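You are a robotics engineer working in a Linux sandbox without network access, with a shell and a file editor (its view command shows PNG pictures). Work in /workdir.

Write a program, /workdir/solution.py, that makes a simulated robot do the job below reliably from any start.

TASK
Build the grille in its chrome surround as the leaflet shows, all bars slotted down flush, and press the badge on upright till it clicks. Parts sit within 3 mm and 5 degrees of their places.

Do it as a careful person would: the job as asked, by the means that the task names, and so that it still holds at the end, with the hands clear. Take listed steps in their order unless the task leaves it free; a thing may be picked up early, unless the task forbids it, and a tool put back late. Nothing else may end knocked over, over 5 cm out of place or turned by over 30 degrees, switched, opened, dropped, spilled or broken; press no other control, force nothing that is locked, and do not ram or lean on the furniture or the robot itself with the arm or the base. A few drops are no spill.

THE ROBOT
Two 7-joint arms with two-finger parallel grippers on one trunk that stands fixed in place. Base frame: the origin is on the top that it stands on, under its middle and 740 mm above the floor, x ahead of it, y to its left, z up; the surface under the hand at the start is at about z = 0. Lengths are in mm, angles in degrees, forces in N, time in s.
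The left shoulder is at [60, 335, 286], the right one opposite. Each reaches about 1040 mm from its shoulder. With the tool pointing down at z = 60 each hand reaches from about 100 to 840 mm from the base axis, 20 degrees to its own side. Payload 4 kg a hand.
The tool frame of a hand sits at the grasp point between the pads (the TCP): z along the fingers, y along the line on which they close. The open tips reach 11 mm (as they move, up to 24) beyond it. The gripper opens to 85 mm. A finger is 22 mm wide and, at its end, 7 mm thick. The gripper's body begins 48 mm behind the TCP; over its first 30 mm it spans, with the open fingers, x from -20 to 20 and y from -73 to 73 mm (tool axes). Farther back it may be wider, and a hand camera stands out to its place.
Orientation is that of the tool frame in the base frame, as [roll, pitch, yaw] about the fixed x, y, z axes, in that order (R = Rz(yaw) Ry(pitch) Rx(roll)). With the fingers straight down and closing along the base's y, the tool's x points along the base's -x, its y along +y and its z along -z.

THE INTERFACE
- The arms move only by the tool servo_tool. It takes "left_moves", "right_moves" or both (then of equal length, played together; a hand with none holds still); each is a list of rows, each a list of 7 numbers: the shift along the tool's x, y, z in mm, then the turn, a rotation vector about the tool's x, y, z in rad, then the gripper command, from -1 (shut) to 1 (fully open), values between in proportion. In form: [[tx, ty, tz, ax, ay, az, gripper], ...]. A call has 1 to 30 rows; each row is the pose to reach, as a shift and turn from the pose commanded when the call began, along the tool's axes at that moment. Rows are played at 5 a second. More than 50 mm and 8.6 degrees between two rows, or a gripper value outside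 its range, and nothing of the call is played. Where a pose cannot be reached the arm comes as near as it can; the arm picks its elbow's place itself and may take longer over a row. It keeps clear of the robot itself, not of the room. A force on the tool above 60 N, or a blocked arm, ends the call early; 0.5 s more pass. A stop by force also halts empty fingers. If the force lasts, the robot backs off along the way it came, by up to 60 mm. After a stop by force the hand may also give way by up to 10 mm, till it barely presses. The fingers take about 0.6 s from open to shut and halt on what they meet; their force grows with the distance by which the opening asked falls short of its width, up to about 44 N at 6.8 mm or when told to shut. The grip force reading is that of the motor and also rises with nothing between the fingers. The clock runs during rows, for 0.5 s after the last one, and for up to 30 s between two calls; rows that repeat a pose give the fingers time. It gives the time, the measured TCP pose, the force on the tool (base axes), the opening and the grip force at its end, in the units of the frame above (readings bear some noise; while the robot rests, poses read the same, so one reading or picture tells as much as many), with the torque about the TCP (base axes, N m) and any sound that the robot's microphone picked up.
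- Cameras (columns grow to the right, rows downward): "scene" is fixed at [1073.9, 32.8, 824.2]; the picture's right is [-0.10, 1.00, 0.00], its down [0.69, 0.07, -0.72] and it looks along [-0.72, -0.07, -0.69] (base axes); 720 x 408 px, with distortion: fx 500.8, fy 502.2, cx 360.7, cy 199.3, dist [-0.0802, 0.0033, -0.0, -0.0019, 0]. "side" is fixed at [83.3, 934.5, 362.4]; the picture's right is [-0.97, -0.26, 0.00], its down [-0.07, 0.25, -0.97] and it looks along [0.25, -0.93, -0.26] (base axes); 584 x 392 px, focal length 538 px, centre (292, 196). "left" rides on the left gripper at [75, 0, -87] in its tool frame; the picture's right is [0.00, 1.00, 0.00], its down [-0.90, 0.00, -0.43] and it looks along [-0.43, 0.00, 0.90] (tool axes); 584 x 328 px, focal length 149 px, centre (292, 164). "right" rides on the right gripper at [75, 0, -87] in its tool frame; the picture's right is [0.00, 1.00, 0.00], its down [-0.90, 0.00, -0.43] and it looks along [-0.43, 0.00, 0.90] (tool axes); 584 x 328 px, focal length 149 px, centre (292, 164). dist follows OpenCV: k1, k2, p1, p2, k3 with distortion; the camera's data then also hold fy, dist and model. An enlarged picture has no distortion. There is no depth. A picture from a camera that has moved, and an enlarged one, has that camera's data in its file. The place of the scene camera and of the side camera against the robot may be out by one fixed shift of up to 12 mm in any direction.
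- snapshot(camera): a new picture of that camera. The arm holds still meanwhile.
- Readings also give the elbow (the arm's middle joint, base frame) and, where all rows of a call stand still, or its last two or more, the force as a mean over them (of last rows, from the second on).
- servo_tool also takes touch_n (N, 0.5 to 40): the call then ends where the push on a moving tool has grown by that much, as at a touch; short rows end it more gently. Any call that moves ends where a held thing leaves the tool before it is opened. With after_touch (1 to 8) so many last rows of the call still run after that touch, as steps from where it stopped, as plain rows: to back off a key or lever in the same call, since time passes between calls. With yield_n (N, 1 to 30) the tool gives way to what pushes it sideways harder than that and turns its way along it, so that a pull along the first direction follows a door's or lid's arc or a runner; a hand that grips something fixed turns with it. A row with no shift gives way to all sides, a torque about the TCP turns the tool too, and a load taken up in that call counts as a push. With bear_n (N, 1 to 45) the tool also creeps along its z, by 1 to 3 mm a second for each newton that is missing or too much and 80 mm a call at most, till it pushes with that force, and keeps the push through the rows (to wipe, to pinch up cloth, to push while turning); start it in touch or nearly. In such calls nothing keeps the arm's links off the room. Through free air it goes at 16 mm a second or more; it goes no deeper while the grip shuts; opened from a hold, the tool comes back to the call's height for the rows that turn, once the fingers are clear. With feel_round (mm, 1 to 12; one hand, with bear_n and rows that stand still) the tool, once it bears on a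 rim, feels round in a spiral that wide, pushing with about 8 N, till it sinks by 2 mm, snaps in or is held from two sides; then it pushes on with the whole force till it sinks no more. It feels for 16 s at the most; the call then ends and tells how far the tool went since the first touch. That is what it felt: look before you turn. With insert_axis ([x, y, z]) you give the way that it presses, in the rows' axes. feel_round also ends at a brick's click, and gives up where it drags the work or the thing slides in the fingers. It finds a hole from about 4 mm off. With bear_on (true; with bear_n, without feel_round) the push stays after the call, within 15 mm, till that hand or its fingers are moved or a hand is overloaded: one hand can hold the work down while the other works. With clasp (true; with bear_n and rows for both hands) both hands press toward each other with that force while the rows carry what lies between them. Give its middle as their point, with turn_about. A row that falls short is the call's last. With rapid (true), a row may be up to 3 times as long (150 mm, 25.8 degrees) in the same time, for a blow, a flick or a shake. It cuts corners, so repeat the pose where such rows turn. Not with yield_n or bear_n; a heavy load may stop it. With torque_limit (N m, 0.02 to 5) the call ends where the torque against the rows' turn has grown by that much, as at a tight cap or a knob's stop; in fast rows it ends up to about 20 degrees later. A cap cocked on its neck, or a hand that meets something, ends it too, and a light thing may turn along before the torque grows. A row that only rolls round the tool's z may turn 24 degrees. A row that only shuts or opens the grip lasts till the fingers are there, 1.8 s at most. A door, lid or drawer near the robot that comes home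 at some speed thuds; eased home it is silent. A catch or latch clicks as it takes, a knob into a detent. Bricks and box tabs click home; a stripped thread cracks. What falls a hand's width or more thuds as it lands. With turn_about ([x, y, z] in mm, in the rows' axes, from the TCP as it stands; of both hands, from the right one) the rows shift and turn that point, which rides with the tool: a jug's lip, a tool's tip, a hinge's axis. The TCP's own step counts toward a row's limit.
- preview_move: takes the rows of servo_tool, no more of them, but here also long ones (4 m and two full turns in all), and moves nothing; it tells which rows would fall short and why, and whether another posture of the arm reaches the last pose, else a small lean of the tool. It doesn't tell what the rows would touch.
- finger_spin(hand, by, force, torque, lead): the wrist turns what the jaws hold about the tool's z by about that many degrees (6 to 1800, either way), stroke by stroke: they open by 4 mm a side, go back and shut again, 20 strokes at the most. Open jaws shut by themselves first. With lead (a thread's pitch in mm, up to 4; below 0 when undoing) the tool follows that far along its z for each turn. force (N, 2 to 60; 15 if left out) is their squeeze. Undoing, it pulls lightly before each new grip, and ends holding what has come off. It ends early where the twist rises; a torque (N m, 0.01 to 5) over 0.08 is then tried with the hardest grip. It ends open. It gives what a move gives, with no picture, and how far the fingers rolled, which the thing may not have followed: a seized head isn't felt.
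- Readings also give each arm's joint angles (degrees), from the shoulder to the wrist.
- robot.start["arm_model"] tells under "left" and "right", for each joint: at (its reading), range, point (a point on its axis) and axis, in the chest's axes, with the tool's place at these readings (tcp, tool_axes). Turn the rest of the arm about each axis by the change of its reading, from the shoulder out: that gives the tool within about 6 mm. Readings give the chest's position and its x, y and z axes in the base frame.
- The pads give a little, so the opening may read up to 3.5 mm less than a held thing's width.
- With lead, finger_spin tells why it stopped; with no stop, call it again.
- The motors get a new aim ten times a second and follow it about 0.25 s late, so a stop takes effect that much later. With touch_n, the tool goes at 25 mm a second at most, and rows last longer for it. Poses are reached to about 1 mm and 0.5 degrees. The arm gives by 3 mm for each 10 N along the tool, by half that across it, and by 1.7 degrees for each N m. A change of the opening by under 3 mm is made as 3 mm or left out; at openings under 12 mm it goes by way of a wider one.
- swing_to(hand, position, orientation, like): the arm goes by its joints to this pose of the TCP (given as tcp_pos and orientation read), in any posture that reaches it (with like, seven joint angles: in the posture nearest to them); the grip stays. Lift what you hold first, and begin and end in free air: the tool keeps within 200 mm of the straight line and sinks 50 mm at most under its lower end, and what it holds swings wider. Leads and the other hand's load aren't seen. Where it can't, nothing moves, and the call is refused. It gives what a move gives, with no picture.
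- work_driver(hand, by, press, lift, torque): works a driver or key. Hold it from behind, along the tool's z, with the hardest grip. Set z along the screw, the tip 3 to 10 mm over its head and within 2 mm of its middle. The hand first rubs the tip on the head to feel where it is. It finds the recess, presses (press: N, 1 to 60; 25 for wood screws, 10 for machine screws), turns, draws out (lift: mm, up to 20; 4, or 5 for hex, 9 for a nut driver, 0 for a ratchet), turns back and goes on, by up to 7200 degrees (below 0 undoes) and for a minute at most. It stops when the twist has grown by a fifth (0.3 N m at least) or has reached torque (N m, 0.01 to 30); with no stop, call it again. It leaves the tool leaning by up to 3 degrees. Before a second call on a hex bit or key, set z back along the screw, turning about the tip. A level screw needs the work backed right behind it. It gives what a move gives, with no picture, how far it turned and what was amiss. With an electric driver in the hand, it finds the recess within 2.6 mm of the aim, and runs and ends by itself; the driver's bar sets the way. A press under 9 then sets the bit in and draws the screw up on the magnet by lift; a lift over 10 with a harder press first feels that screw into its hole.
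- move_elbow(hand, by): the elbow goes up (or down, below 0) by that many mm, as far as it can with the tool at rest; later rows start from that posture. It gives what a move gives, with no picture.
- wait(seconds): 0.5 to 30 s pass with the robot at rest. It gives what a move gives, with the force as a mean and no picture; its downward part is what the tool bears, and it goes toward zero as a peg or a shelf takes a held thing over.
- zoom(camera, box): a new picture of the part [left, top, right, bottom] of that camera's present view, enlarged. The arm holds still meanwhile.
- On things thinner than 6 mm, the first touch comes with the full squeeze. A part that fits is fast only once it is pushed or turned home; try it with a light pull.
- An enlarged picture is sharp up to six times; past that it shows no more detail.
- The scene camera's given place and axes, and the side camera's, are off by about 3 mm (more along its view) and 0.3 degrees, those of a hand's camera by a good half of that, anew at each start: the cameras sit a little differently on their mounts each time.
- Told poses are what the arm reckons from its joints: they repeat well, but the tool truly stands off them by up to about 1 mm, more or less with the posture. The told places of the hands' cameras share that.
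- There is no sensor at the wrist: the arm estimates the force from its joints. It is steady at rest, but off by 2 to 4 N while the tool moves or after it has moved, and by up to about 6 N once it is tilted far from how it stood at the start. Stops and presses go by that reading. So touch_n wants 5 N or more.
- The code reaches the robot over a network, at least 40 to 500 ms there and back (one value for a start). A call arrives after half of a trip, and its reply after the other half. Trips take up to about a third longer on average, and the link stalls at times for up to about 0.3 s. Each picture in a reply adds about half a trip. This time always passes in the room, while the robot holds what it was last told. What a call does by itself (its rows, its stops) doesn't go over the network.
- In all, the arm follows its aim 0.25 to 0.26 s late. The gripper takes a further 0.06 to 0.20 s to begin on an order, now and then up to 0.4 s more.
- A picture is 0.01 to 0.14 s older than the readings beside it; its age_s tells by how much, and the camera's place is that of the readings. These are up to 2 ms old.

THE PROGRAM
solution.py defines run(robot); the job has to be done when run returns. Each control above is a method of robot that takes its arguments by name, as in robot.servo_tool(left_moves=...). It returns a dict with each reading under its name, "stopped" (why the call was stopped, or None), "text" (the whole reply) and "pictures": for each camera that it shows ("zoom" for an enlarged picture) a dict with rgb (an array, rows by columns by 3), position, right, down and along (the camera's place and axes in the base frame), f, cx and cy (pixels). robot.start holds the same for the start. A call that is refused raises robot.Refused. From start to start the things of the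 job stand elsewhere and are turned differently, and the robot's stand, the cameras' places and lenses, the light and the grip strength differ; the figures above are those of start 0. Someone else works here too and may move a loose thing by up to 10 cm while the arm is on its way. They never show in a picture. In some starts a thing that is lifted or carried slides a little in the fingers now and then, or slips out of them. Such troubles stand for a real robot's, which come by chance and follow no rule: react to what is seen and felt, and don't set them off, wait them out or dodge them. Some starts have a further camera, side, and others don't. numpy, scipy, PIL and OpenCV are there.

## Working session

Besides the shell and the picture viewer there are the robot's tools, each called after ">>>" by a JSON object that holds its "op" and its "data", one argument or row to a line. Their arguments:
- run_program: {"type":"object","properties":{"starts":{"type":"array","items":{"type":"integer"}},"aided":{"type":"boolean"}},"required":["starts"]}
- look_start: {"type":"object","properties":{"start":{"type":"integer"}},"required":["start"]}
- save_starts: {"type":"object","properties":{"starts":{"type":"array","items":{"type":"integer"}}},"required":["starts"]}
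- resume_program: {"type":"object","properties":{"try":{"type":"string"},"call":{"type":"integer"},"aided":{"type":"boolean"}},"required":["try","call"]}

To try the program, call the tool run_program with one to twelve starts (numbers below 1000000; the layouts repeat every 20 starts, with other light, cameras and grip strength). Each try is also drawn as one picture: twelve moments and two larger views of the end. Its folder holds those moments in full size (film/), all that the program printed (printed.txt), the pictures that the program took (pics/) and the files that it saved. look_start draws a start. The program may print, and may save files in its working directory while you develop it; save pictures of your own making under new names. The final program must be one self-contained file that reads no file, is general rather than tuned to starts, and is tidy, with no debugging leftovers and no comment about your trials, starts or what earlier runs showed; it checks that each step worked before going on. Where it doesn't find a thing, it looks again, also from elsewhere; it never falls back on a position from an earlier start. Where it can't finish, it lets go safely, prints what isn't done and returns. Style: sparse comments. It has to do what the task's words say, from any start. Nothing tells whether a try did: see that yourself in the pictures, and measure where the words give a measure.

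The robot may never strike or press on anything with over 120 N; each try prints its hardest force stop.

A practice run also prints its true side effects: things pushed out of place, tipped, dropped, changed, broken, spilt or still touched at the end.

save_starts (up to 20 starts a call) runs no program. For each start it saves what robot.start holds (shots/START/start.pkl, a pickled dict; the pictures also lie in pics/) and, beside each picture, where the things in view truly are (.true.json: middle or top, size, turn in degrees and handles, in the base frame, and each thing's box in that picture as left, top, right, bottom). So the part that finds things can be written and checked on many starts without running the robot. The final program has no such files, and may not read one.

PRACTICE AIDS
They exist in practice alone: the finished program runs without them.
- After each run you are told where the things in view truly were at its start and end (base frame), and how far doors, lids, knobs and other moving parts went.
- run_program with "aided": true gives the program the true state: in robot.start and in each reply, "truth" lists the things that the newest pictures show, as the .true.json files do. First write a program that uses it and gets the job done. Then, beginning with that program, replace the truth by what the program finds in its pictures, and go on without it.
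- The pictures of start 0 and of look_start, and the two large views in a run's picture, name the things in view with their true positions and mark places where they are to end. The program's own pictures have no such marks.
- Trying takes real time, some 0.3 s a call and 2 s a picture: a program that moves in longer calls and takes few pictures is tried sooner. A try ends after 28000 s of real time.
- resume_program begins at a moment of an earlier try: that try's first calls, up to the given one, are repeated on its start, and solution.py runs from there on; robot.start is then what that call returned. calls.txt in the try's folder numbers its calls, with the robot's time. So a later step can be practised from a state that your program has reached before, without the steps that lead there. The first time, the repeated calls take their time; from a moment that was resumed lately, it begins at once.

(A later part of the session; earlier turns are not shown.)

View /workdir/dev/scene0.png

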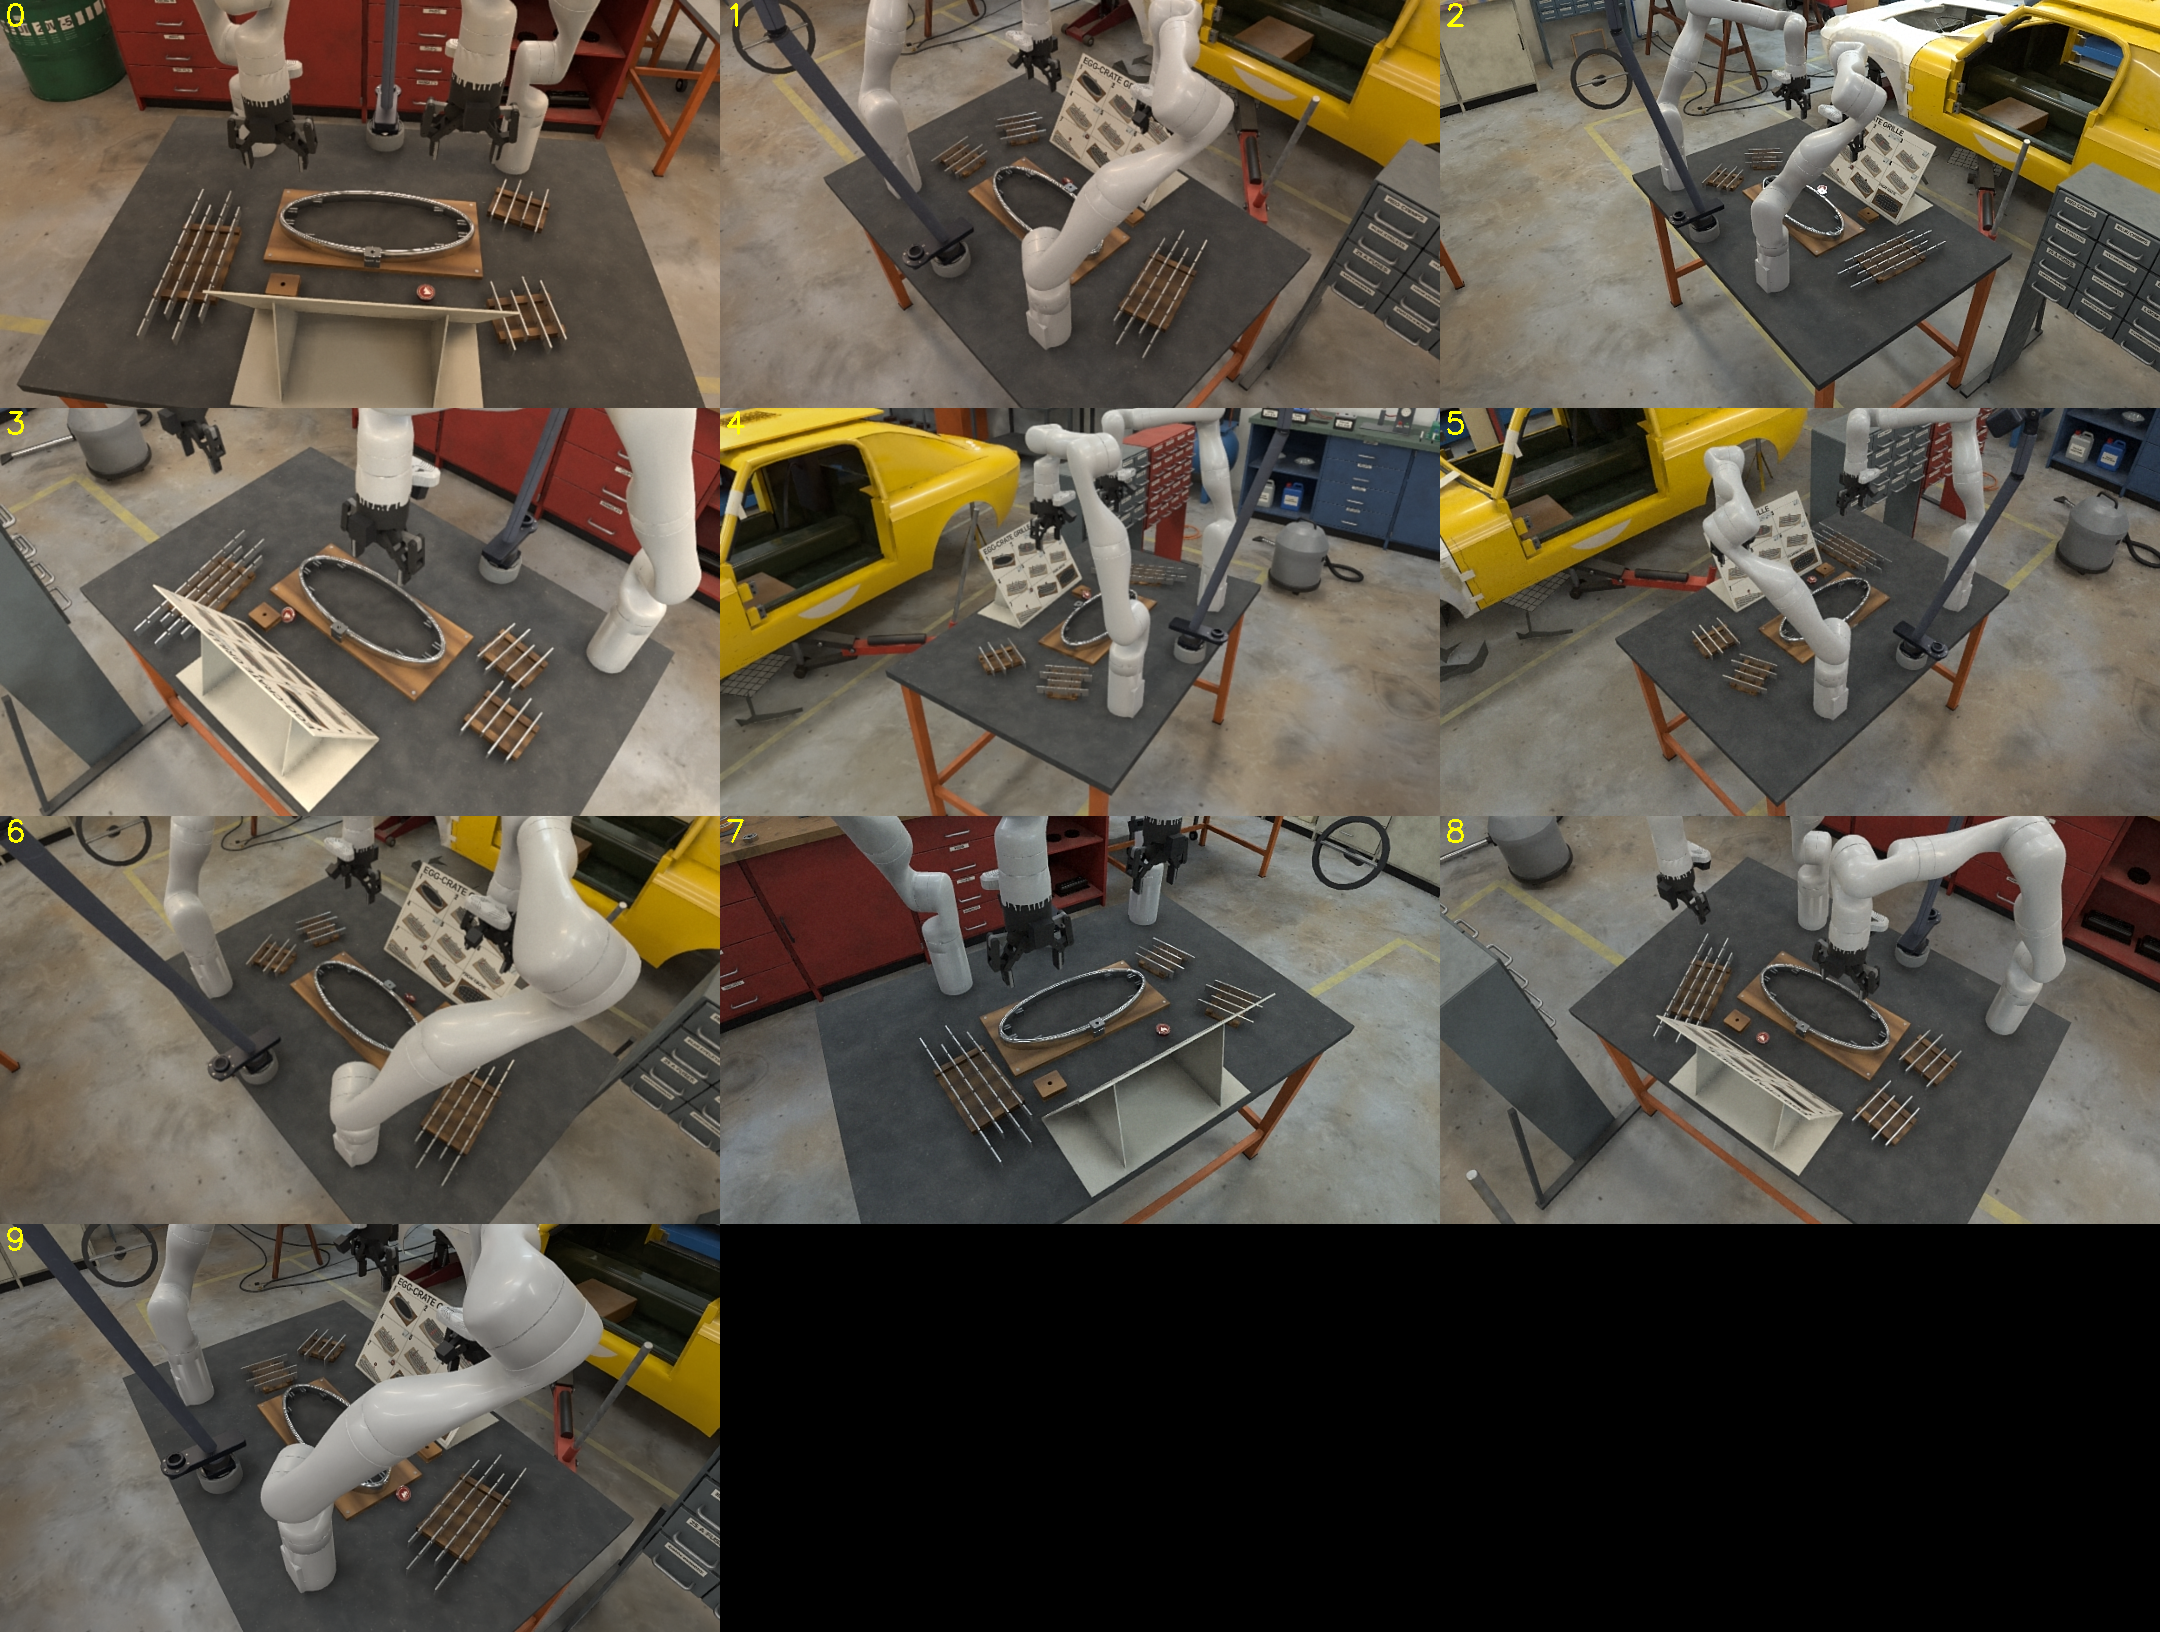

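View /workdir/dev/scene10.png

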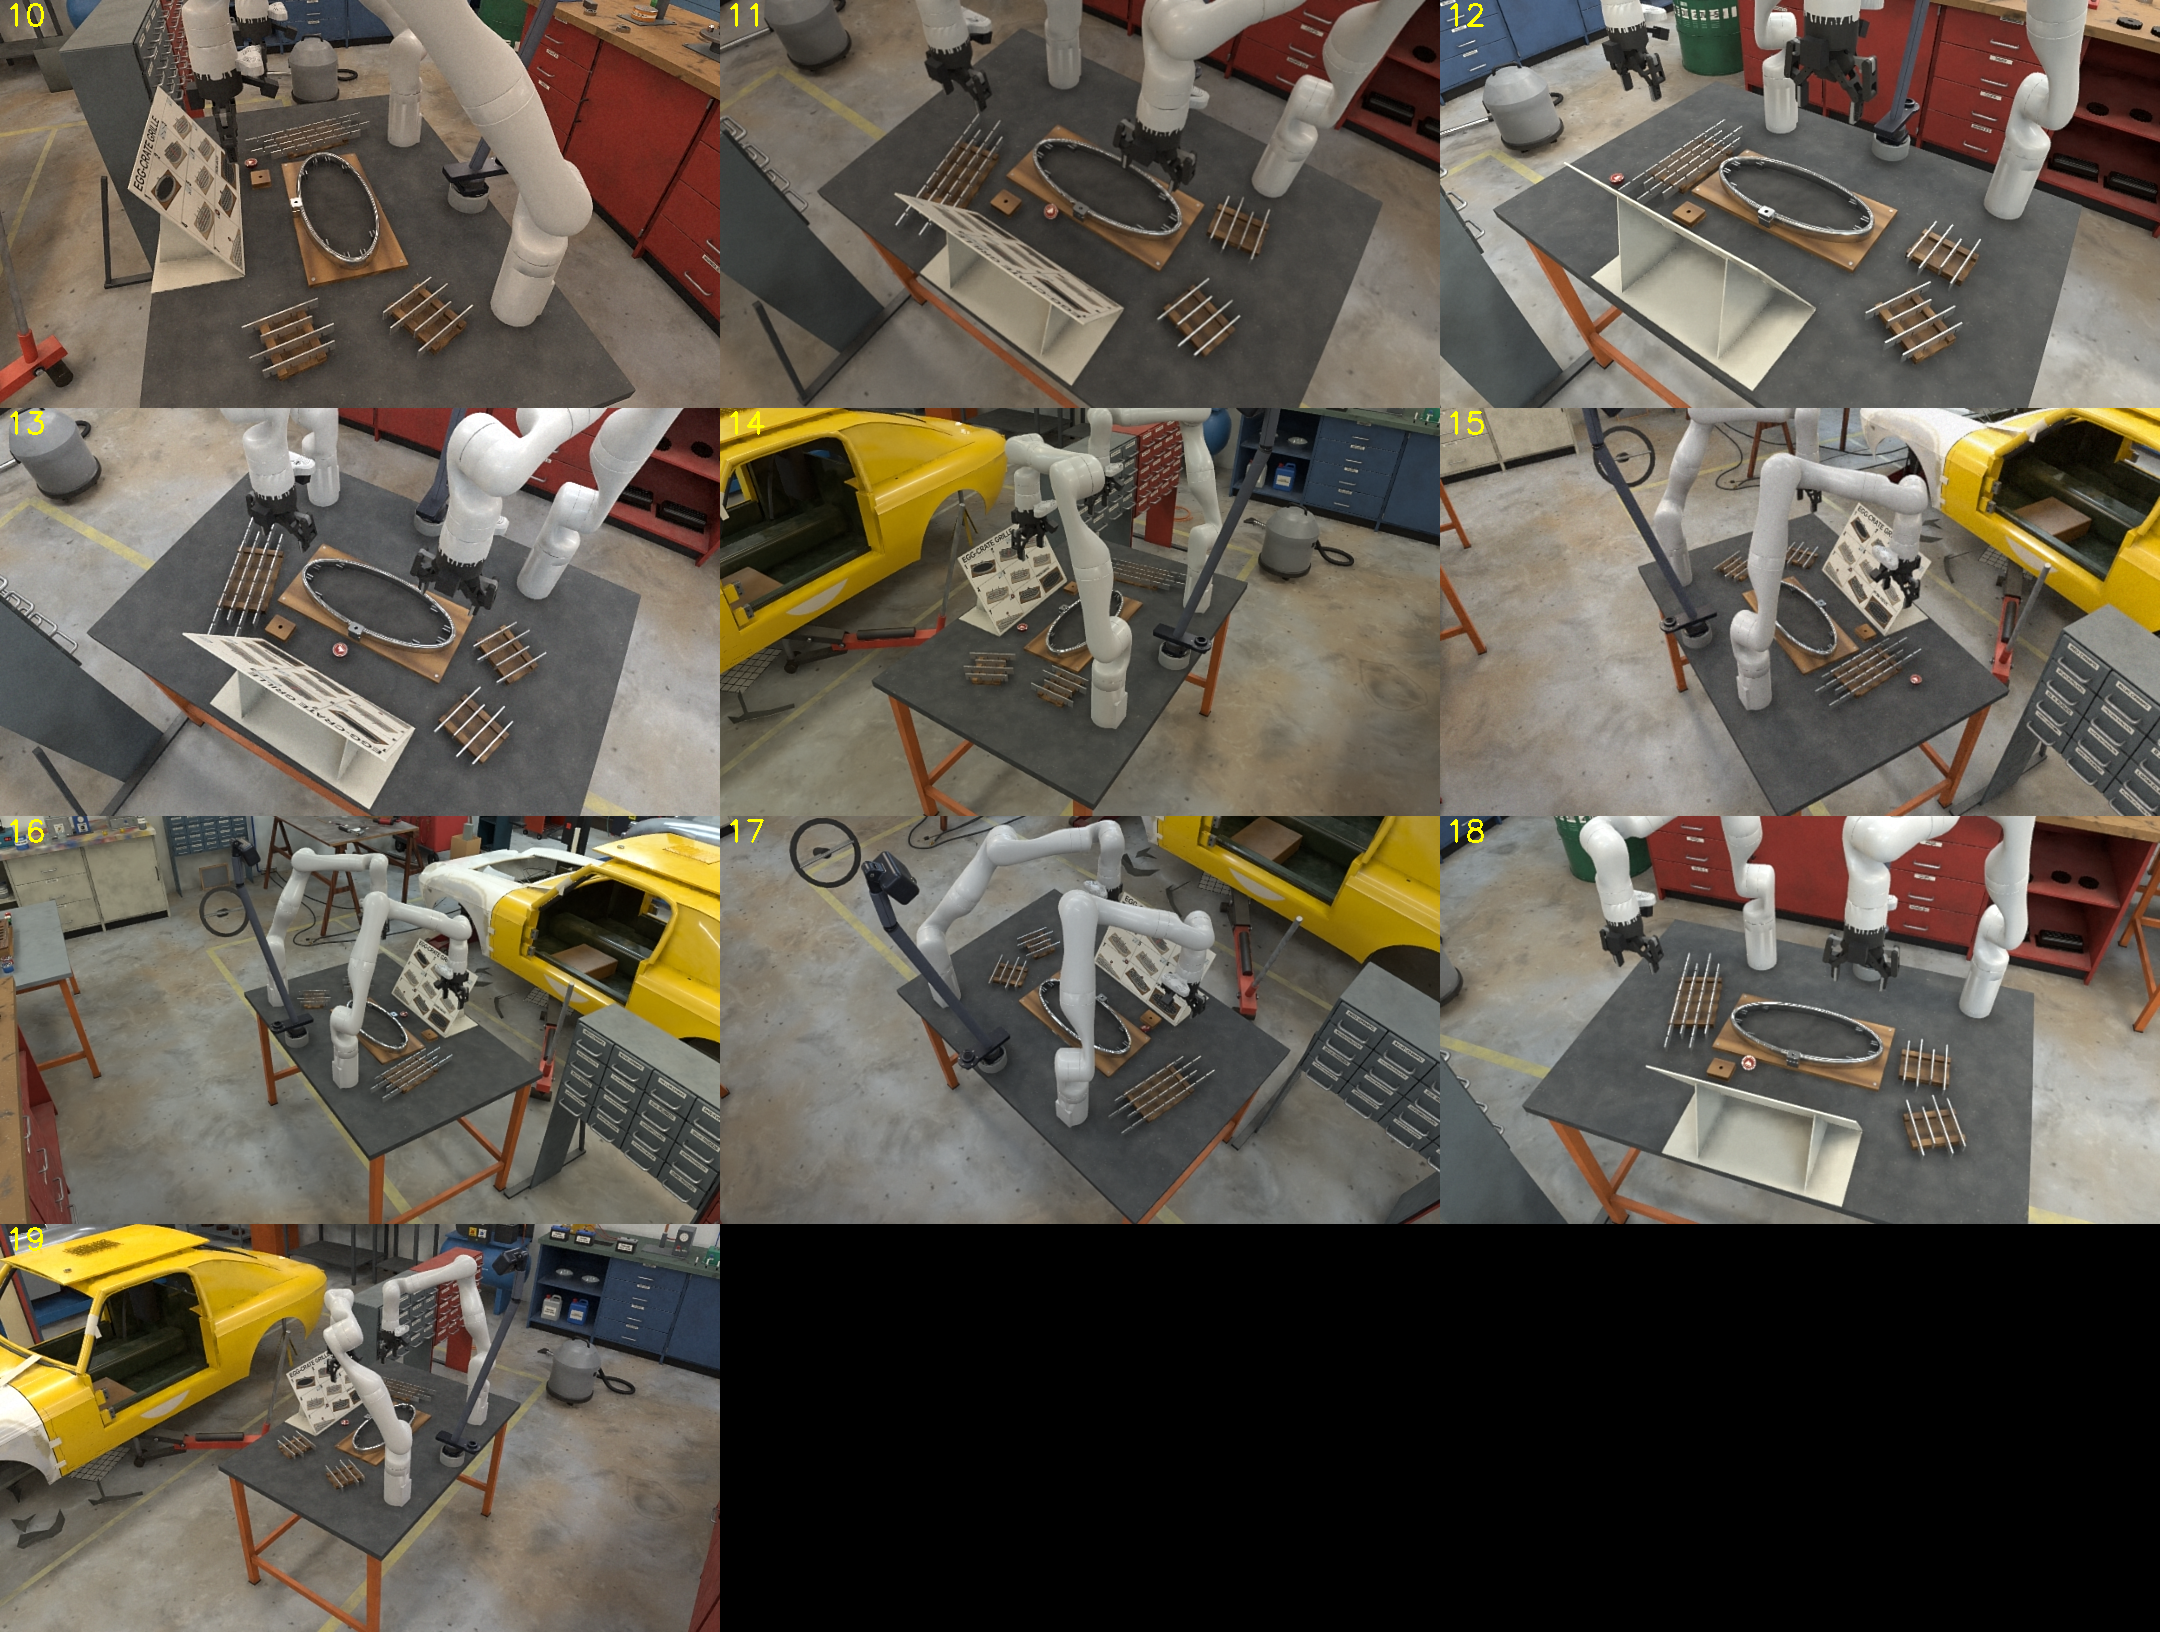

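```bash
cd /workdir; python3 -c "
import json,pickle
for s in range(20):
    th={}
    st=pickle.load(open(f'shots/{s}/start.pkl','rb'))
    print('==',s,list(st['pictures']),st['left_tcp_pos'],st['right_tcp_pos'],st['left_orientation'],st['chest position'],st['pictures']['scene']['position'],st['pictures']['scene']['f'],st['pictures']['left']['f'],st['pictures']['left']['rgb'].shape,st['pictures']['scene']['rgb'].shape)
    for c in st['pictures']:
        for t in json.load(open(f'shots/{s}/pics/000_{c}.true.json'))['things']:
            th[(t['name'],tuple(t['centre']))]=t
    print('; '.join('%s %s L%d y%d'%(t['name'].replace('grille ','')[:7],[int(v) for v in t['centre'][:2]],t['size'][0],t['yaw']) for t in th.values()))
"
```

```text
== 0 ['scene', 'right', 'left', 'side'] [437.5, 141.4, 317.2] [425.5, -173.7, 259.4] [-179.9, 0.1, 180.0] [0.0, 0.1, 285.7] [1073.9   32.8  824.2] 500.8 148.6 (328, 584, 3) (408, 720, 3)
long ba [461, -306] L286 y0; long ba [461, -339] L386 y0; long ba [461, -372] L286 y0; long ba [461, -405] L386 y0; cross b [257, 369] L149 y-20; cross b [246, 338] L99 y-20; cross b [234, 307] L157 y-20; cross b [223, 276] L131 y-20; cross b [522, 347] L131 y12; cross b [528, 315] L157 y12; cross b [535, 282] L99 y12; cross b [542, 250] L149 y12; badge [497, 109] L35 y-145; drilled [505, -170] L60 y-90; slotted [461, -355] L192 y0; leaflet [646, -3] L420 y-89
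== 1 ['scene', 'right', 'left', 'side'] [441.8, 126.8, 288.0] [473.1, -268.0, 308.3] [180.0, 0.0, 179.9] [-0.0, 0.1, 285.8] [-317.8 -830.7 1118.7] 523.9 148.6 (328, 584, 3) (408, 720, 3)
long ba [307, -389] L286 y16; long ba [316, -420] L386 y16; long ba [324, -452] L286 y16; long ba [333, -484] L386 y16; cross b [237, 349] L149 y7; cross b [241, 316] L99 y7; cross b [245, 283] L157 y7; cross b [249, 250] L131 y7; cross b [490, 329] L131 y-27; cross b [475, 300] L157 y-27; cross b [460, 271] L99 y-27; cross b [445, 241] L149 y-27; badge [409, -3] L35 y-107; leaflet [598, -28] L420 y-90; drilled [455, -220] L60 y-90; slotted [467, 285] L88 y-27
== 2 ['scene', 'right', 'left', 'side'] [452.0, 85.0, 286.7] [374.1, -267.4, 314.2] [-180.0, 0.0, -180.0] [0.0, 0.1, 285.6] [ -565. -1296.  1155.] 523.9 148.6 (328, 584, 3) (408, 720, 3)
long ba [410, -429] L286 y-5; long ba [407, -462] L386 y-5; long ba [404, -495] L286 y-5; long ba [401, -528] L386 y-5; cross b [185, 272] L149 y30; cross b [201, 244] L99 y30; cross b [218, 215] L157 y30; cross b [235, 187] L131 y30; cross b [444, 302] L131 y-34; cross b [426, 274] L157 y-34; cross b [408, 247] L99 y-34; cross b [389, 220] L149 y-34; badge [469, -55] L35 y180; drilled [505, -270] L60 y-90; slotted [417, 261] L88 y-34; leaflet [646, -156] L420 y-90
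== 3 ['scene', 'right', 'left', 'side'] [459.0, -17.7, 364.6] [472.6, -469.9, 358.1] [-180.0, 0.0, 180.0] [0.1, 0.0, 285.9] [885.8 333.7 947.4] 504.0 148.6 (328, 584, 3) (408, 720, 3)
long ba [532, -434] L286 y10; long ba [538, -466] L386 y10; long ba [544, -499] L286 y10; long ba [550, -531] L386 y10; cross b [223, 222] L149 y-6; cross b [220, 189] L99 y-6; cross b [216, 156] L157 y-6; cross b [213, 123] L131 y-6; cross b [370, 289] L131 y0; cross b [369, 256] L157 y0; cross b [369, 223] L99 y0; cross b [369, 190] L149 y0; badge [464, -279] L35 y114; leaflet [647, -136] L420 y-91; slotted [541, -482] L192 y10; drilled [505, -320] L60 y-90
== 4 ['scene', 'right', 'left', 'side'] [426.7, 171.2, 354.8] [420.8, -185.7, 332.1] [-179.9, 0.0, -180.0] [-0.0, 0.1, 285.8] [-453.  1332.  1023.8] 523.9 148.6 (328, 584, 3) (408, 720, 3)
long ba [368, -329] L286 y22; long ba [380, -360] L386 y22; long ba [392, -390] L286 y22; long ba [405, -421] L386 y22; cross b [227, 392] L149 y27; cross b [242, 363] L99 y27; cross b [257, 334] L157 y27; cross b [272, 304] L131 y27; cross b [505, 407] L131 y-29; cross b [489, 378] L157 y-29; cross b [472, 349] L99 y-29; cross b [456, 321] L149 y-29; badge [474, -114] L35 y48; drilled [506, -134] L60 y-96; leaflet [655, -19] L420 y-88; slotted [386, -375] L192 y22
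== 5 ['scene', 'right', 'left', 'side'] [492.3, 308.8, 320.9] [430.1, -163.5, 302.6] [180.0, 0.0, -179.9] [-0.1, -0.0, 285.9] [-552.6 1054.6 1290. ] 523.9 148.6 (328, 584, 3) (408, 720, 3)
long ba [532, -221] L286 y1; long ba [532, -254] L386 y1; long ba [533, -286] L286 y1; long ba [534, -319] L386 y1; cross b [283, 469] L149 y24; cross b [297, 439] L99 y24; cross b [310, 408] L157 y24; cross b [323, 378] L131 y24; cross b [507, 463] L131 y-8; cross b [502, 430] L157 y-8; cross b [497, 397] L99 y-8; cross b [493, 365] L149 y-8; badge [492, -35] L35 y22; drilled [505, -120] L60 y-90; slotted [500, 414] L88 y-8; slotted [533, -270] L192 y1
== 6 ['scene', 'right', 'left', 'side'] [447.9, 104.9, 278.5] [456.7, -294.2, 334.6] [180.0, 0.0, 180.0] [-0.1, 0.0, 285.9] [-127.9 -555.1  927.1] 389.5 148.6 (328, 584, 3) (408, 720, 3)
long ba [297, -389] L286 y12; long ba [304, -422] L386 y12; long ba [311, -454] L286 y12; long ba [318, -486] L386 y12; cross b [233, 350] L149 y24; cross b [247, 319] L99 y24; cross b [260, 289] L157 y24; cross b [274, 259] L131 y24; cross b [459, 354] L131 y-15; cross b [450, 322] L157 y-15; cross b [442, 291] L99 y-15; cross b [434, 259] L149 y-15; badge [459, -109] L35 y40; drilled [505, -220] L60 y-90; slotted [446, 307] L88 y-15; leaflet [653, -110] L420 y-89
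== 7 ['scene', 'right', 'left', 'side'] [367.1, 82.6, 330.0] [473.8, -265.7, 308.1] [180.0, 0.0, 179.9] [0.0, 0.1, 285.8] [ 982.1 -489.2  766.1] 409.8 148.6 (328, 584, 3) (408, 720, 3)
long ba [420, -358] L286 y6; long ba [424, -391] L386 y6; long ba [427, -424] L286 y6; long ba [431, -457] L386 y6; cross b [275, 275] L149 y16; cross b [284, 243] L99 y16; cross b [293, 211] L157 y16; cross b [302, 180] L131 y16; cross b [510, 302] L131 y24; cross b [524, 271] L157 y24; cross b [538, 241] L99 y24; cross b [551, 211] L149 y24; badge [510, 42] L35 y77; drilled [505, -270] L60 y-90; leaflet [657, -112] L420 y-89; slotted [425, -407] L192 y6
== 8 ['scene', 'right', 'left', 'side'] [459.8, 27.4, 364.1] [462.9, -427.6, 306.0] [180.0, 0.0, -179.9] [0.0, -0.1, 285.7] [1036.2  342.9 1243.5] 523.9 148.6 (328, 584, 3) (408, 720, 3)
long ba [469, -383] L286 y20; long ba [480, -414] L386 y20; long ba [491, -446] L286 y20; long ba [502, -477] L386 y20; cross b [309, 268] L149 y-10; cross b [303, 236] L99 y-10; cross b [298, 203] L157 y-10; cross b [292, 171] L131 y-10; cross b [510, 260] L131 y-8; cross b [506, 228] L157 y-8; cross b [501, 195] L99 y-8; cross b [496, 162] L149 y-8; badge [509, -176] L35 y82; slotted [486, -430] L192 y20; drilled [505, -270] L60 y-90; leaflet [655, -90] L420 y-90
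== 9 ['scene', 'right', 'left', 'side'] [458.6, 20.9, 364.3] [442.5, -314.9, 294.9] [-180.0, -0.1, 180.0] [0.0, -0.1, 285.8] [ -93.4 -722.3  823.8] 437.3 148.6 (328, 584, 3) (408, 720, 3)
long ba [381, -368] L286 y15; long ba [390, -400] L386 y15; long ba [398, -432] L286 y15; long ba [406, -464] L386 y15; cross b [275, 323] L149 y-6; cross b [271, 290] L99 y-6; cross b [268, 257] L157 y-6; cross b [264, 224] L131 y-6; cross b [441, 348] L131 y31; cross b [458, 319] L157 y31; cross b [475, 291] L99 y31; cross b [492, 263] L149 y31; badge [318, -291] L35 y27; drilled [455, -220] L60 y-90; slotted [394, -416] L192 y15; leaflet [599, -37] L420 y-91
== 10 ['scene', 'right', 'left', 'side'] [541.7, 42.4, 282.8] [461.3, -288.0, 270.3] [-180.0, 0.0, 180.0] [0.2, -0.1, 285.7] [494.2 744.2 699.7] 425.9 148.6 (328, 584, 3) (408, 720, 3)
long ba [326, -340] L286 y12; long ba [333, -372] L386 y12; long ba [339, -404] L286 y12; long ba [346, -437] L386 y12; cross b [220, 354] L149 y25; cross b [234, 324] L99 y25; cross b [248, 294] L157 y25; cross b [262, 264] L131 y25; cross b [487, 339] L131 y11; cross b [493, 307] L157 y11; cross b [500, 275] L99 y11; cross b [507, 242] L149 y11; badge [525, -293] L35 y96; leaflet [661, -102] L420 y-91; drilled [505, -220] L60 y-90; slotted [336, -388] L192 y12
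== 11 ['scene', 'right', 'left', 'side'] [433.3, 152.5, 301.2] [478.6, -257.3, 290.1] [-179.9, -0.1, 179.9] [0.0, 0.0, 285.8] [908.9 345.1 963.1] 465.8 148.6 (328, 584, 3) (408, 720, 3)
long ba [502, -274] L286 y13; long ba [509, -307] L386 y13; long ba [516, -339] L286 y13; long ba [524, -371] L386 y13; cross b [236, 371] L149 y8; cross b [241, 339] L99 y8; cross b [245, 306] L157 y8; cross b [250, 273] L131 y8; cross b [507, 397] L131 y-17; cross b [498, 365] L157 y-17; cross b [488, 334] L99 y-17; cross b [478, 302] L149 y-17; badge [458, -64] L35 y-44; slotted [513, -323] L192 y13; drilled [505, -170] L60 y-90; leaflet [659, -2] L420 y-89
== 12 ['scene', 'right', 'left', 'side'] [456.2, 58.0, 364.3] [454.4, -407.8, 263.1] [180.0, 0.0, -180.0] [-0.1, -0.1, 286.0] [987.4 364.5 711.4] 443.9 148.6 (328, 584, 3) (408, 720, 3)
long ba [359, -356] L286 y0; long ba [360, -389] L386 y0; long ba [360, -422] L286 y0; long ba [360, -455] L386 y0; cross b [309, 312] L149 y-5; cross b [306, 279] L99 y-5; cross b [304, 246] L157 y-5; cross b [301, 213] L131 y-5; cross b [515, 321] L131 y-29; cross b [499, 292] L157 y-29; cross b [483, 264] L99 y-29; cross b [468, 235] L149 y-29; badge [517, -512] L35 y-167; slotted [360, -406] L192 y0; drilled [505, -270] L60 y-90; leaflet [654, -100] L420 y-90
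== 13 ['scene', 'right', 'left', 'side'] [420.9, 185.9, 301.4] [429.8, -164.5, 272.8] [-180.0, 0.0, 179.8] [-0.1, -0.2, 285.8] [869.9 263.5 961.6] 444.0 148.6 (328, 584, 3) (408, 720, 3)
long ba [402, -278] L286 y21; long ba [414, -309] L386 y21; long ba [426, -340] L286 y21; long ba [438, -370] L386 y21; cross b [323, 377] L149 y-31; cross b [306, 349] L99 y-31; cross b [289, 320] L157 y-31; cross b [272, 292] L131 y-31; cross b [517, 381] L131 y-18; cross b [506, 350] L157 y-18; cross b [496, 319] L99 y-18; cross b [486, 287] L149 y-18; badge [486, -12] L35 y-113; drilled [505, -170] L60 y-90; slotted [420, -324] L192 y21; leaflet [652, 12] L420 y-92
== 14 ['scene', 'right', 'left', 'side'] [425.5, 174.3, 361.4] [415.0, -197.4, 360.1] [180.0, 0.1, -180.0] [0.0, 0.1, 285.7] [-440.1 1257.6 1132.3] 523.9 148.6 (328, 584, 3) (408, 720, 3)
long ba [324, -342] L286 y8; long ba [328, -375] L386 y8; long ba [333, -408] L286 y8; long ba [337, -440] L386 y8; cross b [232, 361] L149 y1; cross b [232, 328] L99 y1; cross b [232, 295] L157 y1; cross b [233, 262] L131 y1; cross b [446, 406] L131 y29; cross b [462, 377] L157 y29; cross b [478, 349] L99 y29; cross b [494, 320] L149 y29; badge [510, 143] L35 y-153; drilled [505, -170] L60 y-90; leaflet [654, 0] L420 y-90; slotted [470, 363] L88 y29
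== 15 ['scene', 'right', 'left', 'side'] [457.6, 51.3, 364.1] [449.1, -448.9, 332.0] [180.0, 0.0, 180.0] [0.2, 0.0, 285.6] [ -328.6 -1265.6  1266.1] 523.9 148.6 (328, 584, 3) (408, 720, 3)
long ba [403, -364] L286 y6; long ba [407, -397] L386 y6; long ba [410, -429] L286 y6; long ba [414, -462] L386 y6; cross b [253, 320] L149 y23; cross b [266, 290] L99 y23; cross b [279, 259] L157 y23; cross b [292, 229] L131 y23; cross b [495, 256] L131 y36; cross b [514, 230] L157 y36; cross b [534, 203] L99 y36; cross b [553, 176] L149 y36; badge [516, -526] L35 y-79; slotted [408, -413] L192 y6; drilled [505, -270] L60 y-90; leaflet [657, -103] L420 y-91
== 16 ['scene', 'right', 'left', 'side'] [453.2, 77.8, 364.2] [496.9, -402.8, 262.2] [180.0, 0.0, 180.0] [-0.0, 0.0, 285.7] [ -680.  -1696.7  1378.9] 523.9 148.6 (328, 584, 3) (408, 720, 3)
long ba [280, -383] L286 y10; long ba [286, -416] L386 y10; long ba [292, -448] L286 y10; long ba [298, -481] L386 y10; cross b [225, 287] L149 y-27; cross b [210, 257] L99 y-27; cross b [194, 228] L157 y-27; cross b [179, 199] L131 y-27; cross b [479, 301] L131 y-27; cross b [464, 271] L157 y-27; cross b [448, 242] L99 y-27; cross b [433, 213] L149 y-27; badge [496, -88] L35 y-125; drilled [505, -270] L60 y-90; slotted [289, -432] L192 y10; leaflet [654, -100] L420 y-90
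== 17 ['scene', 'right', 'left', 'side'] [543.6, -2.7, 299.4] [440.1, -406.0, 271.0] [180.0, 0.0, -179.9] [0.1, 0.0, 285.9] [-453.6 -873.  1519. ] 523.9 148.6 (328, 584, 3) (408, 720, 3)
long ba [311, -431] L286 y-10; long ba [305, -463] L386 y-10; long ba [299, -496] L286 y-10; long ba [293, -528] L386 y-10; cross b [258, 289] L149 y31; cross b [275, 261] L99 y31; cross b [292, 233] L157 y31; cross b [309, 204] L131 y31; cross b [482, 335] L131 y-15; cross b [473, 303] L157 y-15; cross b [464, 271] L99 y-15; cross b [456, 239] L149 y-15; badge [457, -286] L35 y-133; leaflet [650, -143] L420 y-92; drilled [505, -270] L60 y-90; slotted [302, -480] L192 y-10
== 18 ['scene', 'right', 'left', 'side'] [456.5, 49.1, 364.5] [463.1, -474.9, 269.1] [180.0, -0.1, 179.9] [-0.3, -0.0, 285.9] [1233.   178.7 1066.7] 523.9 148.6 (328, 584, 3) (408, 720, 3)
long ba [285, -394] L286 y17; long ba [295, -425] L386 y17; long ba [304, -457] L286 y17; long ba [314, -488] L386 y17; cross b [336, 274] L149 y5; cross b [338, 241] L99 y5; cross b [341, 208] L157 y5; cross b [343, 175] L131 y5; cross b [493, 318] L131 y25; cross b [506, 288] L157 y25; cross b [520, 258] L99 y25; cross b [534, 228] L149 y25; badge [462, -209] L35 y88; slotted [300, -441] L192 y17; drilled [505, -270] L60 y-90; leaflet [663, -95] L420 y-89
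== 19 ['scene', 'right', 'left', 'side'] [411.4, 204.1, 356.2] [430.6, -163.0, 271.8] [180.0, 0.0, 179.8] [-0.0, 0.0, 285.5] [-715.9 1602.7 1354.2] 523.9 148.6 (328, 584, 3) (408, 720, 3)
long ba [482, -278] L286 y7; long ba [487, -310] L386 y7; long ba [491, -343] L286 y7; long ba [495, -376] L386 y7; cross b [305, 397] L149 y-24; cross b [292, 367] L99 y-24; cross b [278, 337] L157 y-24; cross b [265, 307] L131 y-24; cross b [584, 372] L131 y-14; cross b [576, 339] L157 y-14; cross b [568, 307] L99 y-14; cross b [560, 275] L149 y-14; badge [510, 65] L35 y116; drilled [505, -170] L60 y-90; slotted [489, -327] L192 y7; leaflet [658, -5] L420 y-90
```

```bash
cd /workdir; cat > dev/base.py <<'E'
import numpy as np, cv2, pickle
from scipy.spatial.transform import Rotation as Rot

def Rz(deg): return Rot.from_euler('z', deg, degrees=True).as_matrix()
def Ry(deg): return Rot.from_euler('y', deg, degrees=True).as_matrix()
def Rx(deg): return Rot.from_euler('x', deg, degrees=True).as_matrix()
DOWN = np.diag([-1.0, 1.0, -1.0])

class Arm:
    def __init__(s, robot, name):
        s.r, s.n = robot, name
        s.last = robot.start
        s.p, s.R = s.meas()
        s.g = 1.0
    def meas(s):
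        return np.array(s.last[s.n+'_tcp_pos'], float), Rot.from_euler('xyz', s.last[s.n+'_orientation'], degrees=True).as_matrix()
    def go(s, p=None, R=None, g=None, step=45, hold=0, **kw):
        p = s.p if p is None else np.array(p, float)
        R = s.R if R is None else R
        g = s.g if g is None else g
        d = s.R.T @ (p - s.p); rv = Rot.from_matrix(s.R.T @ R).as_rotvec()
        n = int(max(1, np.ceil(np.linalg.norm(d)/step), np.ceil(np.degrees(np.linalg.norm(rv))/8)))
        rows = [list(d*k/n)+list(rv*k/n)+[g] for k in range(1, n+1)]
        rows += [rows[-1]]*hold
        s.last = s.r.servo_tool(**{s.n+'_moves': rows}, **kw)
        s.g = g
        if s.last['stopped']:
            s.p, s.R = s.meas()
        else:
            s.p, s.R = p, R
        return s.last
def save(name, pic):
    pickle.dump(pic, open(name+'.pkl', 'wb'))
E
cat dev/base.py > solution.py; cat >> solution.py <<'E'

def run(robot):
    L, R = Arm(robot, 'left'), Arm(robot, 'right')
    r = L.go([380, 300, 320]); print(r['text']); print(list(r), list(r['pictures']))
    r = R.go([400, 0, 250], Ry(-25) @ DOWN); print(r['text'])
    z = robot.snapshot(camera='right'); print(z['text'])
    for box in ([146, 82, 438, 246], [170, 60, 290, 140], [250, 60, 370, 140], [300, 60, 420, 140], [170, 120, 290, 200], [290, 120, 410, 200]):
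        z = robot.zoom(camera='right', box=box); print(z['text'], {k: (v if k != 'rgb' else v.shape) for k, v in z['pictures']['zoom'].items()})
    z = robot.zoom(camera='side', box=[30, 85, 230, 270])
    r = R.go([400, 0, 300], DOWN)
    r = R.go([380, 0, 150], Ry(25) @ DOWN); print(r['text'])
    z = robot.snapshot(camera='right')
    for box in ([146, 82, 438, 246],):
        z = robot.zoom(camera='right', box=box)
E
```

```text
(no output)
```

>>> {"op": "run_program", "data": {
  "starts": [0],
  "aided": true
}}

```text
start 0: the program ran to its end; ended at 12 s after 14 calls; force stops 0; side effects: none; picture: runs/002_start0/film.png
truly, at the start (base frame, mm): long grille bar middle [461.0, -306.0, 20.0], turned 0.0 degrees; long grille bar middle [461.0, -339.0, 20.0], turned 0.0 degrees; long grille bar middle [461.0, -372.0, 20.0], turned 0.0 degrees; long grille bar middle [461.0, -405.0, 20.0], turned 0.0 degrees; grille cross bar middle [257.0, 369.0, 20.0], turned -20.0 degrees; grille cross bar middle [246.0, 338.0, 20.0], turned -20.0 degrees; grille cross bar middle [234.0, 307.0, 20.0], turned -20.0 degrees; grille cross bar middle [223.0, 276.0, 20.0], turned -20.0 degrees; grille cross bar middle [522.0, 347.0, 20.0], turned 12.0 degrees; grille cross bar middle [528.0, 315.0, 20.0], turned 12.0 degrees; grille cross bar middle [535.0, 282.0, 20.0], turned 12.0 degrees; grille cross bar middle [542.0, 250.0, 20.0], turned 12.0 degrees; grille badge middle [497.0, 109.0, 11.0], turned -145.0 degrees; drilled block middle [505.0, -170.0, 9.0], turned -90.0 degrees; slotted block middle [461.0, -355.0, 9.0], turned 0.0 degrees; grille leaflet middle [646.0, -3.0, 133.0], turned -89.0 degrees
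truly, at the end (base frame, mm): long grille bar middle [461.0, -306.0, 20.0], turned 0.0 degrees; long grille bar middle [461.0, -339.0, 20.0], turned 0.0 degrees; long grille bar middle [461.0, -372.0, 20.0], turned 0.0 degrees; long grille bar middle [461.0, -405.0, 20.0], turned 0.0 degrees; grille cross bar middle [257.0, 369.0, 20.0], turned -20.0 degrees; grille cross bar middle [246.0, 338.0, 20.0], turned -20.0 degrees; grille cross bar middle [234.0, 307.0, 20.0], turned -20.0 degrees; grille cross bar middle [223.0, 276.0, 20.0], turned -20.0 degrees; grille cross bar middle [522.0, 347.0, 20.0], turned 12.0 degrees; grille cross bar middle [528.0, 315.0, 20.0], turned 12.0 degrees; grille cross bar middle [535.0, 282.0, 20.0], turned 12.0 degrees; grille cross bar middle [542.0, 250.0, 20.0], turned 12.0 degrees; grille badge middle [497.0, 109.0, 11.0], turned -145.0 degrees; drilled block middle [505.0, -170.0, 9.0], turned -90.0 degrees; grille leaflet middle [646.0, -3.0, 133.0], turned -89.0 degrees; slotted block middle [240.0, 323.0, 9.0], turned -20.0 degrees
n': array([295. ,  -0.5, 297.3]), 'right': array([-3.2e-03,  1.0e+00, -2.0e-04]), 'down': array([0.6355, 0.0022, 0.7721]), 'along': array([ 0.7721,  0.0023, -0.6355]), 'f': 297.2, 'cx': 292.0, 'cy': 164.0, 'age_s': 0.04, 'rgb': (328, 584, 3)}
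4.10 times; it has an f, cx and cy of its own {'position': array([295. ,  -0.5, 297.3]), 'right': array([-3.2e-03,  1.0e+00, -1.0e-04]), 'down': array([0.6354, 0.0021, 0.7721]), 'along': array([ 0.7721,  0.0024, -0.6355]), 'f': 609.3, 'cx': 546.2, 'cy': 426.4, 'age_s': 0.043, 'rgb': (328, 584, 3)}
4.10 times; it has an f, cx and cy of its own {'position': array([295. ,  -0.5, 297.3]), 'right': array([-3.2e-03,  1.0e+00, -2.0e-04]), 'down': array([0.6355, 0.0022, 0.772 ]), 'along': array([ 0.772 ,  0.0023, -0.6355]), 'f': 609.3, 'cx': 218.2, 'cy': 426.4, 'age_s': 0.025, 'rgb': (328, 584, 3)}
4.10 times; it has an f, cx and cy of its own {'position': array([295. ,  -0.5, 297.3]), 'right': array([-3.2e-03,  1.0e+00, -3.0e-04]), 'down': array([0.6356, 0.0022, 0.772 ]), 'along': array([ 0.772 ,  0.0023, -0.6356]), 'f': 609.3, 'cx': 13.2, 'cy': 426.4, 'age_s': 0.028, 'rgb': (328, 584, 3)}
4.10 times; it has an f, cx and cy of its own {'position': array([295. ,  -0.5, 297.3]), 'right': array([-3.2e-03,  1.0e+00, -2.0e-04]), 'down': array([0.6356, 0.0022, 0.772 ]), 'along': array([ 0.772 ,  0.0023, -0.6356]), 'f': 609.3, 'cx': 546.2, 'cy': 180.4, 'age_s': 0.02, 'rgb': (328, 584, 3)}
4.10 times; it has an f, cx and cy of its own {'position': array([295. ,  -0.5, 297.3]), 'right': array([-3.2e-03,  1.0e+00, -2.0e-04]), 'down': array([0.6356, 0.0022, 0.772 ]), 'along': array([ 0.772 ,  0.0023, -0.6356]), 'f': 609.3, 'cx': 54.2, 'cy': 180.4, 'age_s': 0.046, 'rgb': (328, 584, 3)}
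clock: 11.1
left_tcp_pos: [380.3, 299.5, 320.0]
left_orientation: [-180.0, 0.1, 180.0]
left_contact_force: [-2.1, -0.1, -0.4]
left_ft_torque: [0.05, -0.53, 0.03]
left_grip_width: 85.2
left_finger_force: 0.1
left_joint angles: [-31.0, 4.1, -38.5, 100.9, 2.6, 75.8, 171.8]
left_elbow: [79.0, 348.9, 705.8]
right_tcp_pos: [379.1, 0.1, 149.5]
right_orientation: [179.8, -25.0, -179.6]
right_contact_force: [1.2, 0.6, -1.1]
right_ft_torque: [-0.16, 0.4, 0.11]
right_grip_width: 85.2
right_finger_force: 0.0
right_joint angles: [13.4, 51.9, -45.7, 76.6, 15.3, 79.9, 124.3]
right_elbow: [381.0, -261.1, 549.0]
right joints allow a turn about the tool's z of: [360.0, -90.0]
chest position: [0.0, 0.1, 285.7]
chest axes: [[1.0, 0.0, 0.0], [0.0, 1.0, 0.0], [0.0, 0.0, 1.0]]
```

```bash
cd /workdir; ls -R runs/002_start0; cat runs/002_start0/calls.txt; head -c 5000 runs/002_start0/printed.txt
```

```text
runs/002_start0:
calls.txt
film
film.png
pics
printed.txt
solution.py

runs/002_start0/film:
00_0s.png
01_0s.png
02_5s.png
03_5s.png
04_5s.png
05_5s.png
06_11s.png
07_11s.png
08_11s.png
09_11s.png
10_12s.png
11_12s.png

runs/002_start0/pics:
000_left.json
000_left.png
000_right.json
000_right.png
000_scene.json
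000_scene.png
000_side.json
000_side.png
003_right.json
003_right.png
004_zoom.json
004_zoom.png
005_zoom.json
005_zoom.png
007_zoom.json
007_zoom.png
008_zoom.json
008_zoom.png
009_zoom.json
009_zoom.png
010_zoom.json
010_zoom.png
011_zoom.json
011_zoom.png
015_right.json
015_right.png
016_zoom.json
016_zoom.png
1 2.3 s servo_tool
2 4.0 s servo_tool
3 4.3 s snapshot
4 4.8 s zoom
5 5.3 s zoom
6 5.7 s zoom
7 6.2 s zoom
8 6.6 s zoom
9 7.1 s zoom
10 7.6 s zoom
11 9.5 s servo_tool
12 11.1 s servo_tool
13 11.4 s snapshot
14 11.9 s zoom
clock: 2.3
left_tcp_pos: [380.4, 299.4, 319.9]
left_orientation: [-180.0, 0.1, 180.0]
left_contact_force: [-2.1, -0.1, -0.4]
left_ft_torque: [0.05, -0.53, 0.03]
left_grip_width: 85.2
left_finger_force: 0.1
left_joint angles: [-30.9, 4.1, -38.6, 100.9, 2.7, 75.8, 171.8]
left_elbow: [79.0, 348.9, 705.8]
right_tcp_pos: [425.5, -173.7, 259.4]
right_orientation: [-180.0, 0.0, -180.0]
right_contact_force: [0.1, 0.2, 0.0]
right_ft_torque: [0.0, -0.03, 0.04]
right_grip_width: 85.2
right_finger_force: 0.1
right_joint angles: [-11.0, 21.0, -46.3, 97.0, 16.1, 68.9, 140.7]
right_elbow: [201.9, -365.0, 680.1]
left joints allow a turn about the tool's z of: [0.0, -350.0]
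chest position: [0.0, 0.1, 285.7]
chest axes: [[1.0, 0.0, 0.0], [0.0, 1.0, 0.0], [0.0, 0.0, 1.0]]
['stopped', 'text', 'clock', 'left_tcp_pos', 'left_orientation', 'left_contact_force', 'left_ft_torque', 'left_grip_width', 'left_finger_force', 'left_joint angles', 'left_elbow', 'right_tcp_pos', 'right_orientation', 'right_contact_force', 'right_ft_torque', 'right_grip_width', 'right_finger_force', 'right_joint angles', 'right_elbow', "left joints allow a turn about the tool's z of", 'chest position', 'chest axes', 'truth', 'pictures'] []
clock: 4.0
left_tcp_pos: [380.4, 299.4, 319.9]
left_orientation: [-180.0, 0.1, 180.0]
left_contact_force: [-2.1, -0.1, -0.4]
left_ft_torque: [0.05, -0.53, 0.04]
left_grip_width: 85.2
left_finger_force: 0.2
left_joint angles: [-30.9, 4.1, -38.6, 100.9, 2.7, 75.8, 171.8]
left_elbow: [79.0, 348.9, 705.8]
right_tcp_pos: [400.7, 0.4, 249.9]
right_orientation: [-179.8, 24.9, -179.8]
right_contact_force: [-0.5, -0.4, 1.9]
right_ft_torque: [0.04, -0.16, 0.0]
right_grip_width: 85.2
right_finger_force: 0.1
right_joint angles: [27.9, 21.4, -39.7, 102.5, 44.1, 57.5, 92.3]
right_elbow: [195.9, -265.8, 679.0]
right joints allow a turn about the tool's z of: [340.0, -100.0]
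chest position: [0.0, 0.1, 285.7]
chest axes: [[1.0, 0.0, 0.0], [0.0, 1.0, 0.0], [0.0, 0.0, 1.0]]
taken
2.00 times; it has an f, cx and cy of its own {'position': array([295. ,  -0.5, 297.3]), 'right': array([-3.2e-03,  1.0e+00, -2.0e-04]), 'down': array([0.6355, 0.0022, 0.7721]), 'along': array([ 0.7721,  0.0023, -0.6355]), 'f': 297.2, 'cx': 292.0, 'cy': 164.0, 'age_s': 0.04, 'rgb': (328, 584, 3)}
4.10 times; it has an f, cx and cy of its own {'position': array([295. ,  -0.5, 297.3]), 'right': array([-3.2e-03,  1.0e+00, -1.0e-04]), 'down': array([0.6354, 0.0021, 0.7721]), 'along': array([ 0.7721,  0.0024, -0.6355]), 'f': 609.3, 'cx': 546.2, 'cy': 426.4, 'age_s': 0.043, 'rgb': (328, 584, 3)}
4.10 times; it has an f, cx and cy of its own {'position': array([295. ,  -0.5, 297.3]), 'right': array([-3.2e-03,  1.0e+00, -2.0e-04]), 'down': array([0.6355, 0.0022, 0.772 ]), 'along': array([ 0.772 ,  0.0023, -0.6355]), 'f': 609.3, 'cx': 218.2, 'cy': 426.4, 'age_s': 0.025, 'rgb': (328, 584, 3)}
4.10 times; it has an f, cx and cy of its own {'position': array([295. ,  -0.5, 297.3]), 'right': array([-3.2e-03,  1.0e+00, -3.0e-04]), 'down': array([0.6356, 0.0022, 0.772 ]), 'along': array([ 0.772 ,  0.0023, -0.6356]), 'f': 609.3, 'cx': 13.2, 'cy': 426.4, 'age_s': 0.028, 'rgb': (328, 584, 3)}
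4.10 times; it has an f, cx and cy of its own {'position': array([295. ,  -0.5, 297.3]), 'right': array([-3.2e-03,  1.0e+00, -2.0e-04]), 'down': array([0.6356, 0.0022, 0.772 ]), 'along': array([ 0.772 ,  0.0023, -0.6356]), 'f': 609.3, 'cx': 546.2, 'cy': 180.4, 'age_s': 0.02, 'rgb': (328, 584, 3)}
4.10 times; it has an f, cx and cy of its own {'position': array([295. ,  -0.5, 297.3]), 'right': array([-3.2e-03,  1.0e+00, -2.0e-04]), 'down': array([0.6356, 0.0022, 0.772 ]), 'along': array([ 0.772 ,  0.0023, -0.6356]), 'f': 609.3, 'cx': 54.2, 'cy': 180.4, 'age_s': 0.046, 'rgb': (328, 584, 3)}
clock: 11.1
left_tcp_pos: [380.3, 299.5, 320.0]
left_orientation: [-180.0, 0.1, 180.0]
left_contact_force: [-2.1, -0.1, -0.4]
left_ft_torque: [0.05, -0.53, 0.03]
left_grip_width: 85.2
left_finger_force: 0.1
left_joint angles: [-31.0, 4.1, -38.5, 100.9, 2.6, 75.8, 171.8]
left_elbow: [79.0, 348.9, 705.8]
right_tcp_pos: [379.1, 0.1, 149.5]
right_orientation: [179.8, -25.0, -179.6]
right_contact_force: [1.2, 0.6, -1.1]
right_ft_torque: [-0.16, 0.4, 0.11]
right_grip_width: 85.2
right_finger_force: 0.0
right_joint angles: [13.4, 51.9, -45.7, 76.6, 15.3, 79.9, 124.3]
right_elbow: [381.0, -261.1, 549.0]
right joints allow a turn about the tool's z of: [360.0, -90.0]
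chest position: [0.0, 0.1, 285.7]
chest axes: [[1.0, 0.0, 0.0], [0.0, 1.0, 0.0], [0.0, 0.0, 1.0]]
```

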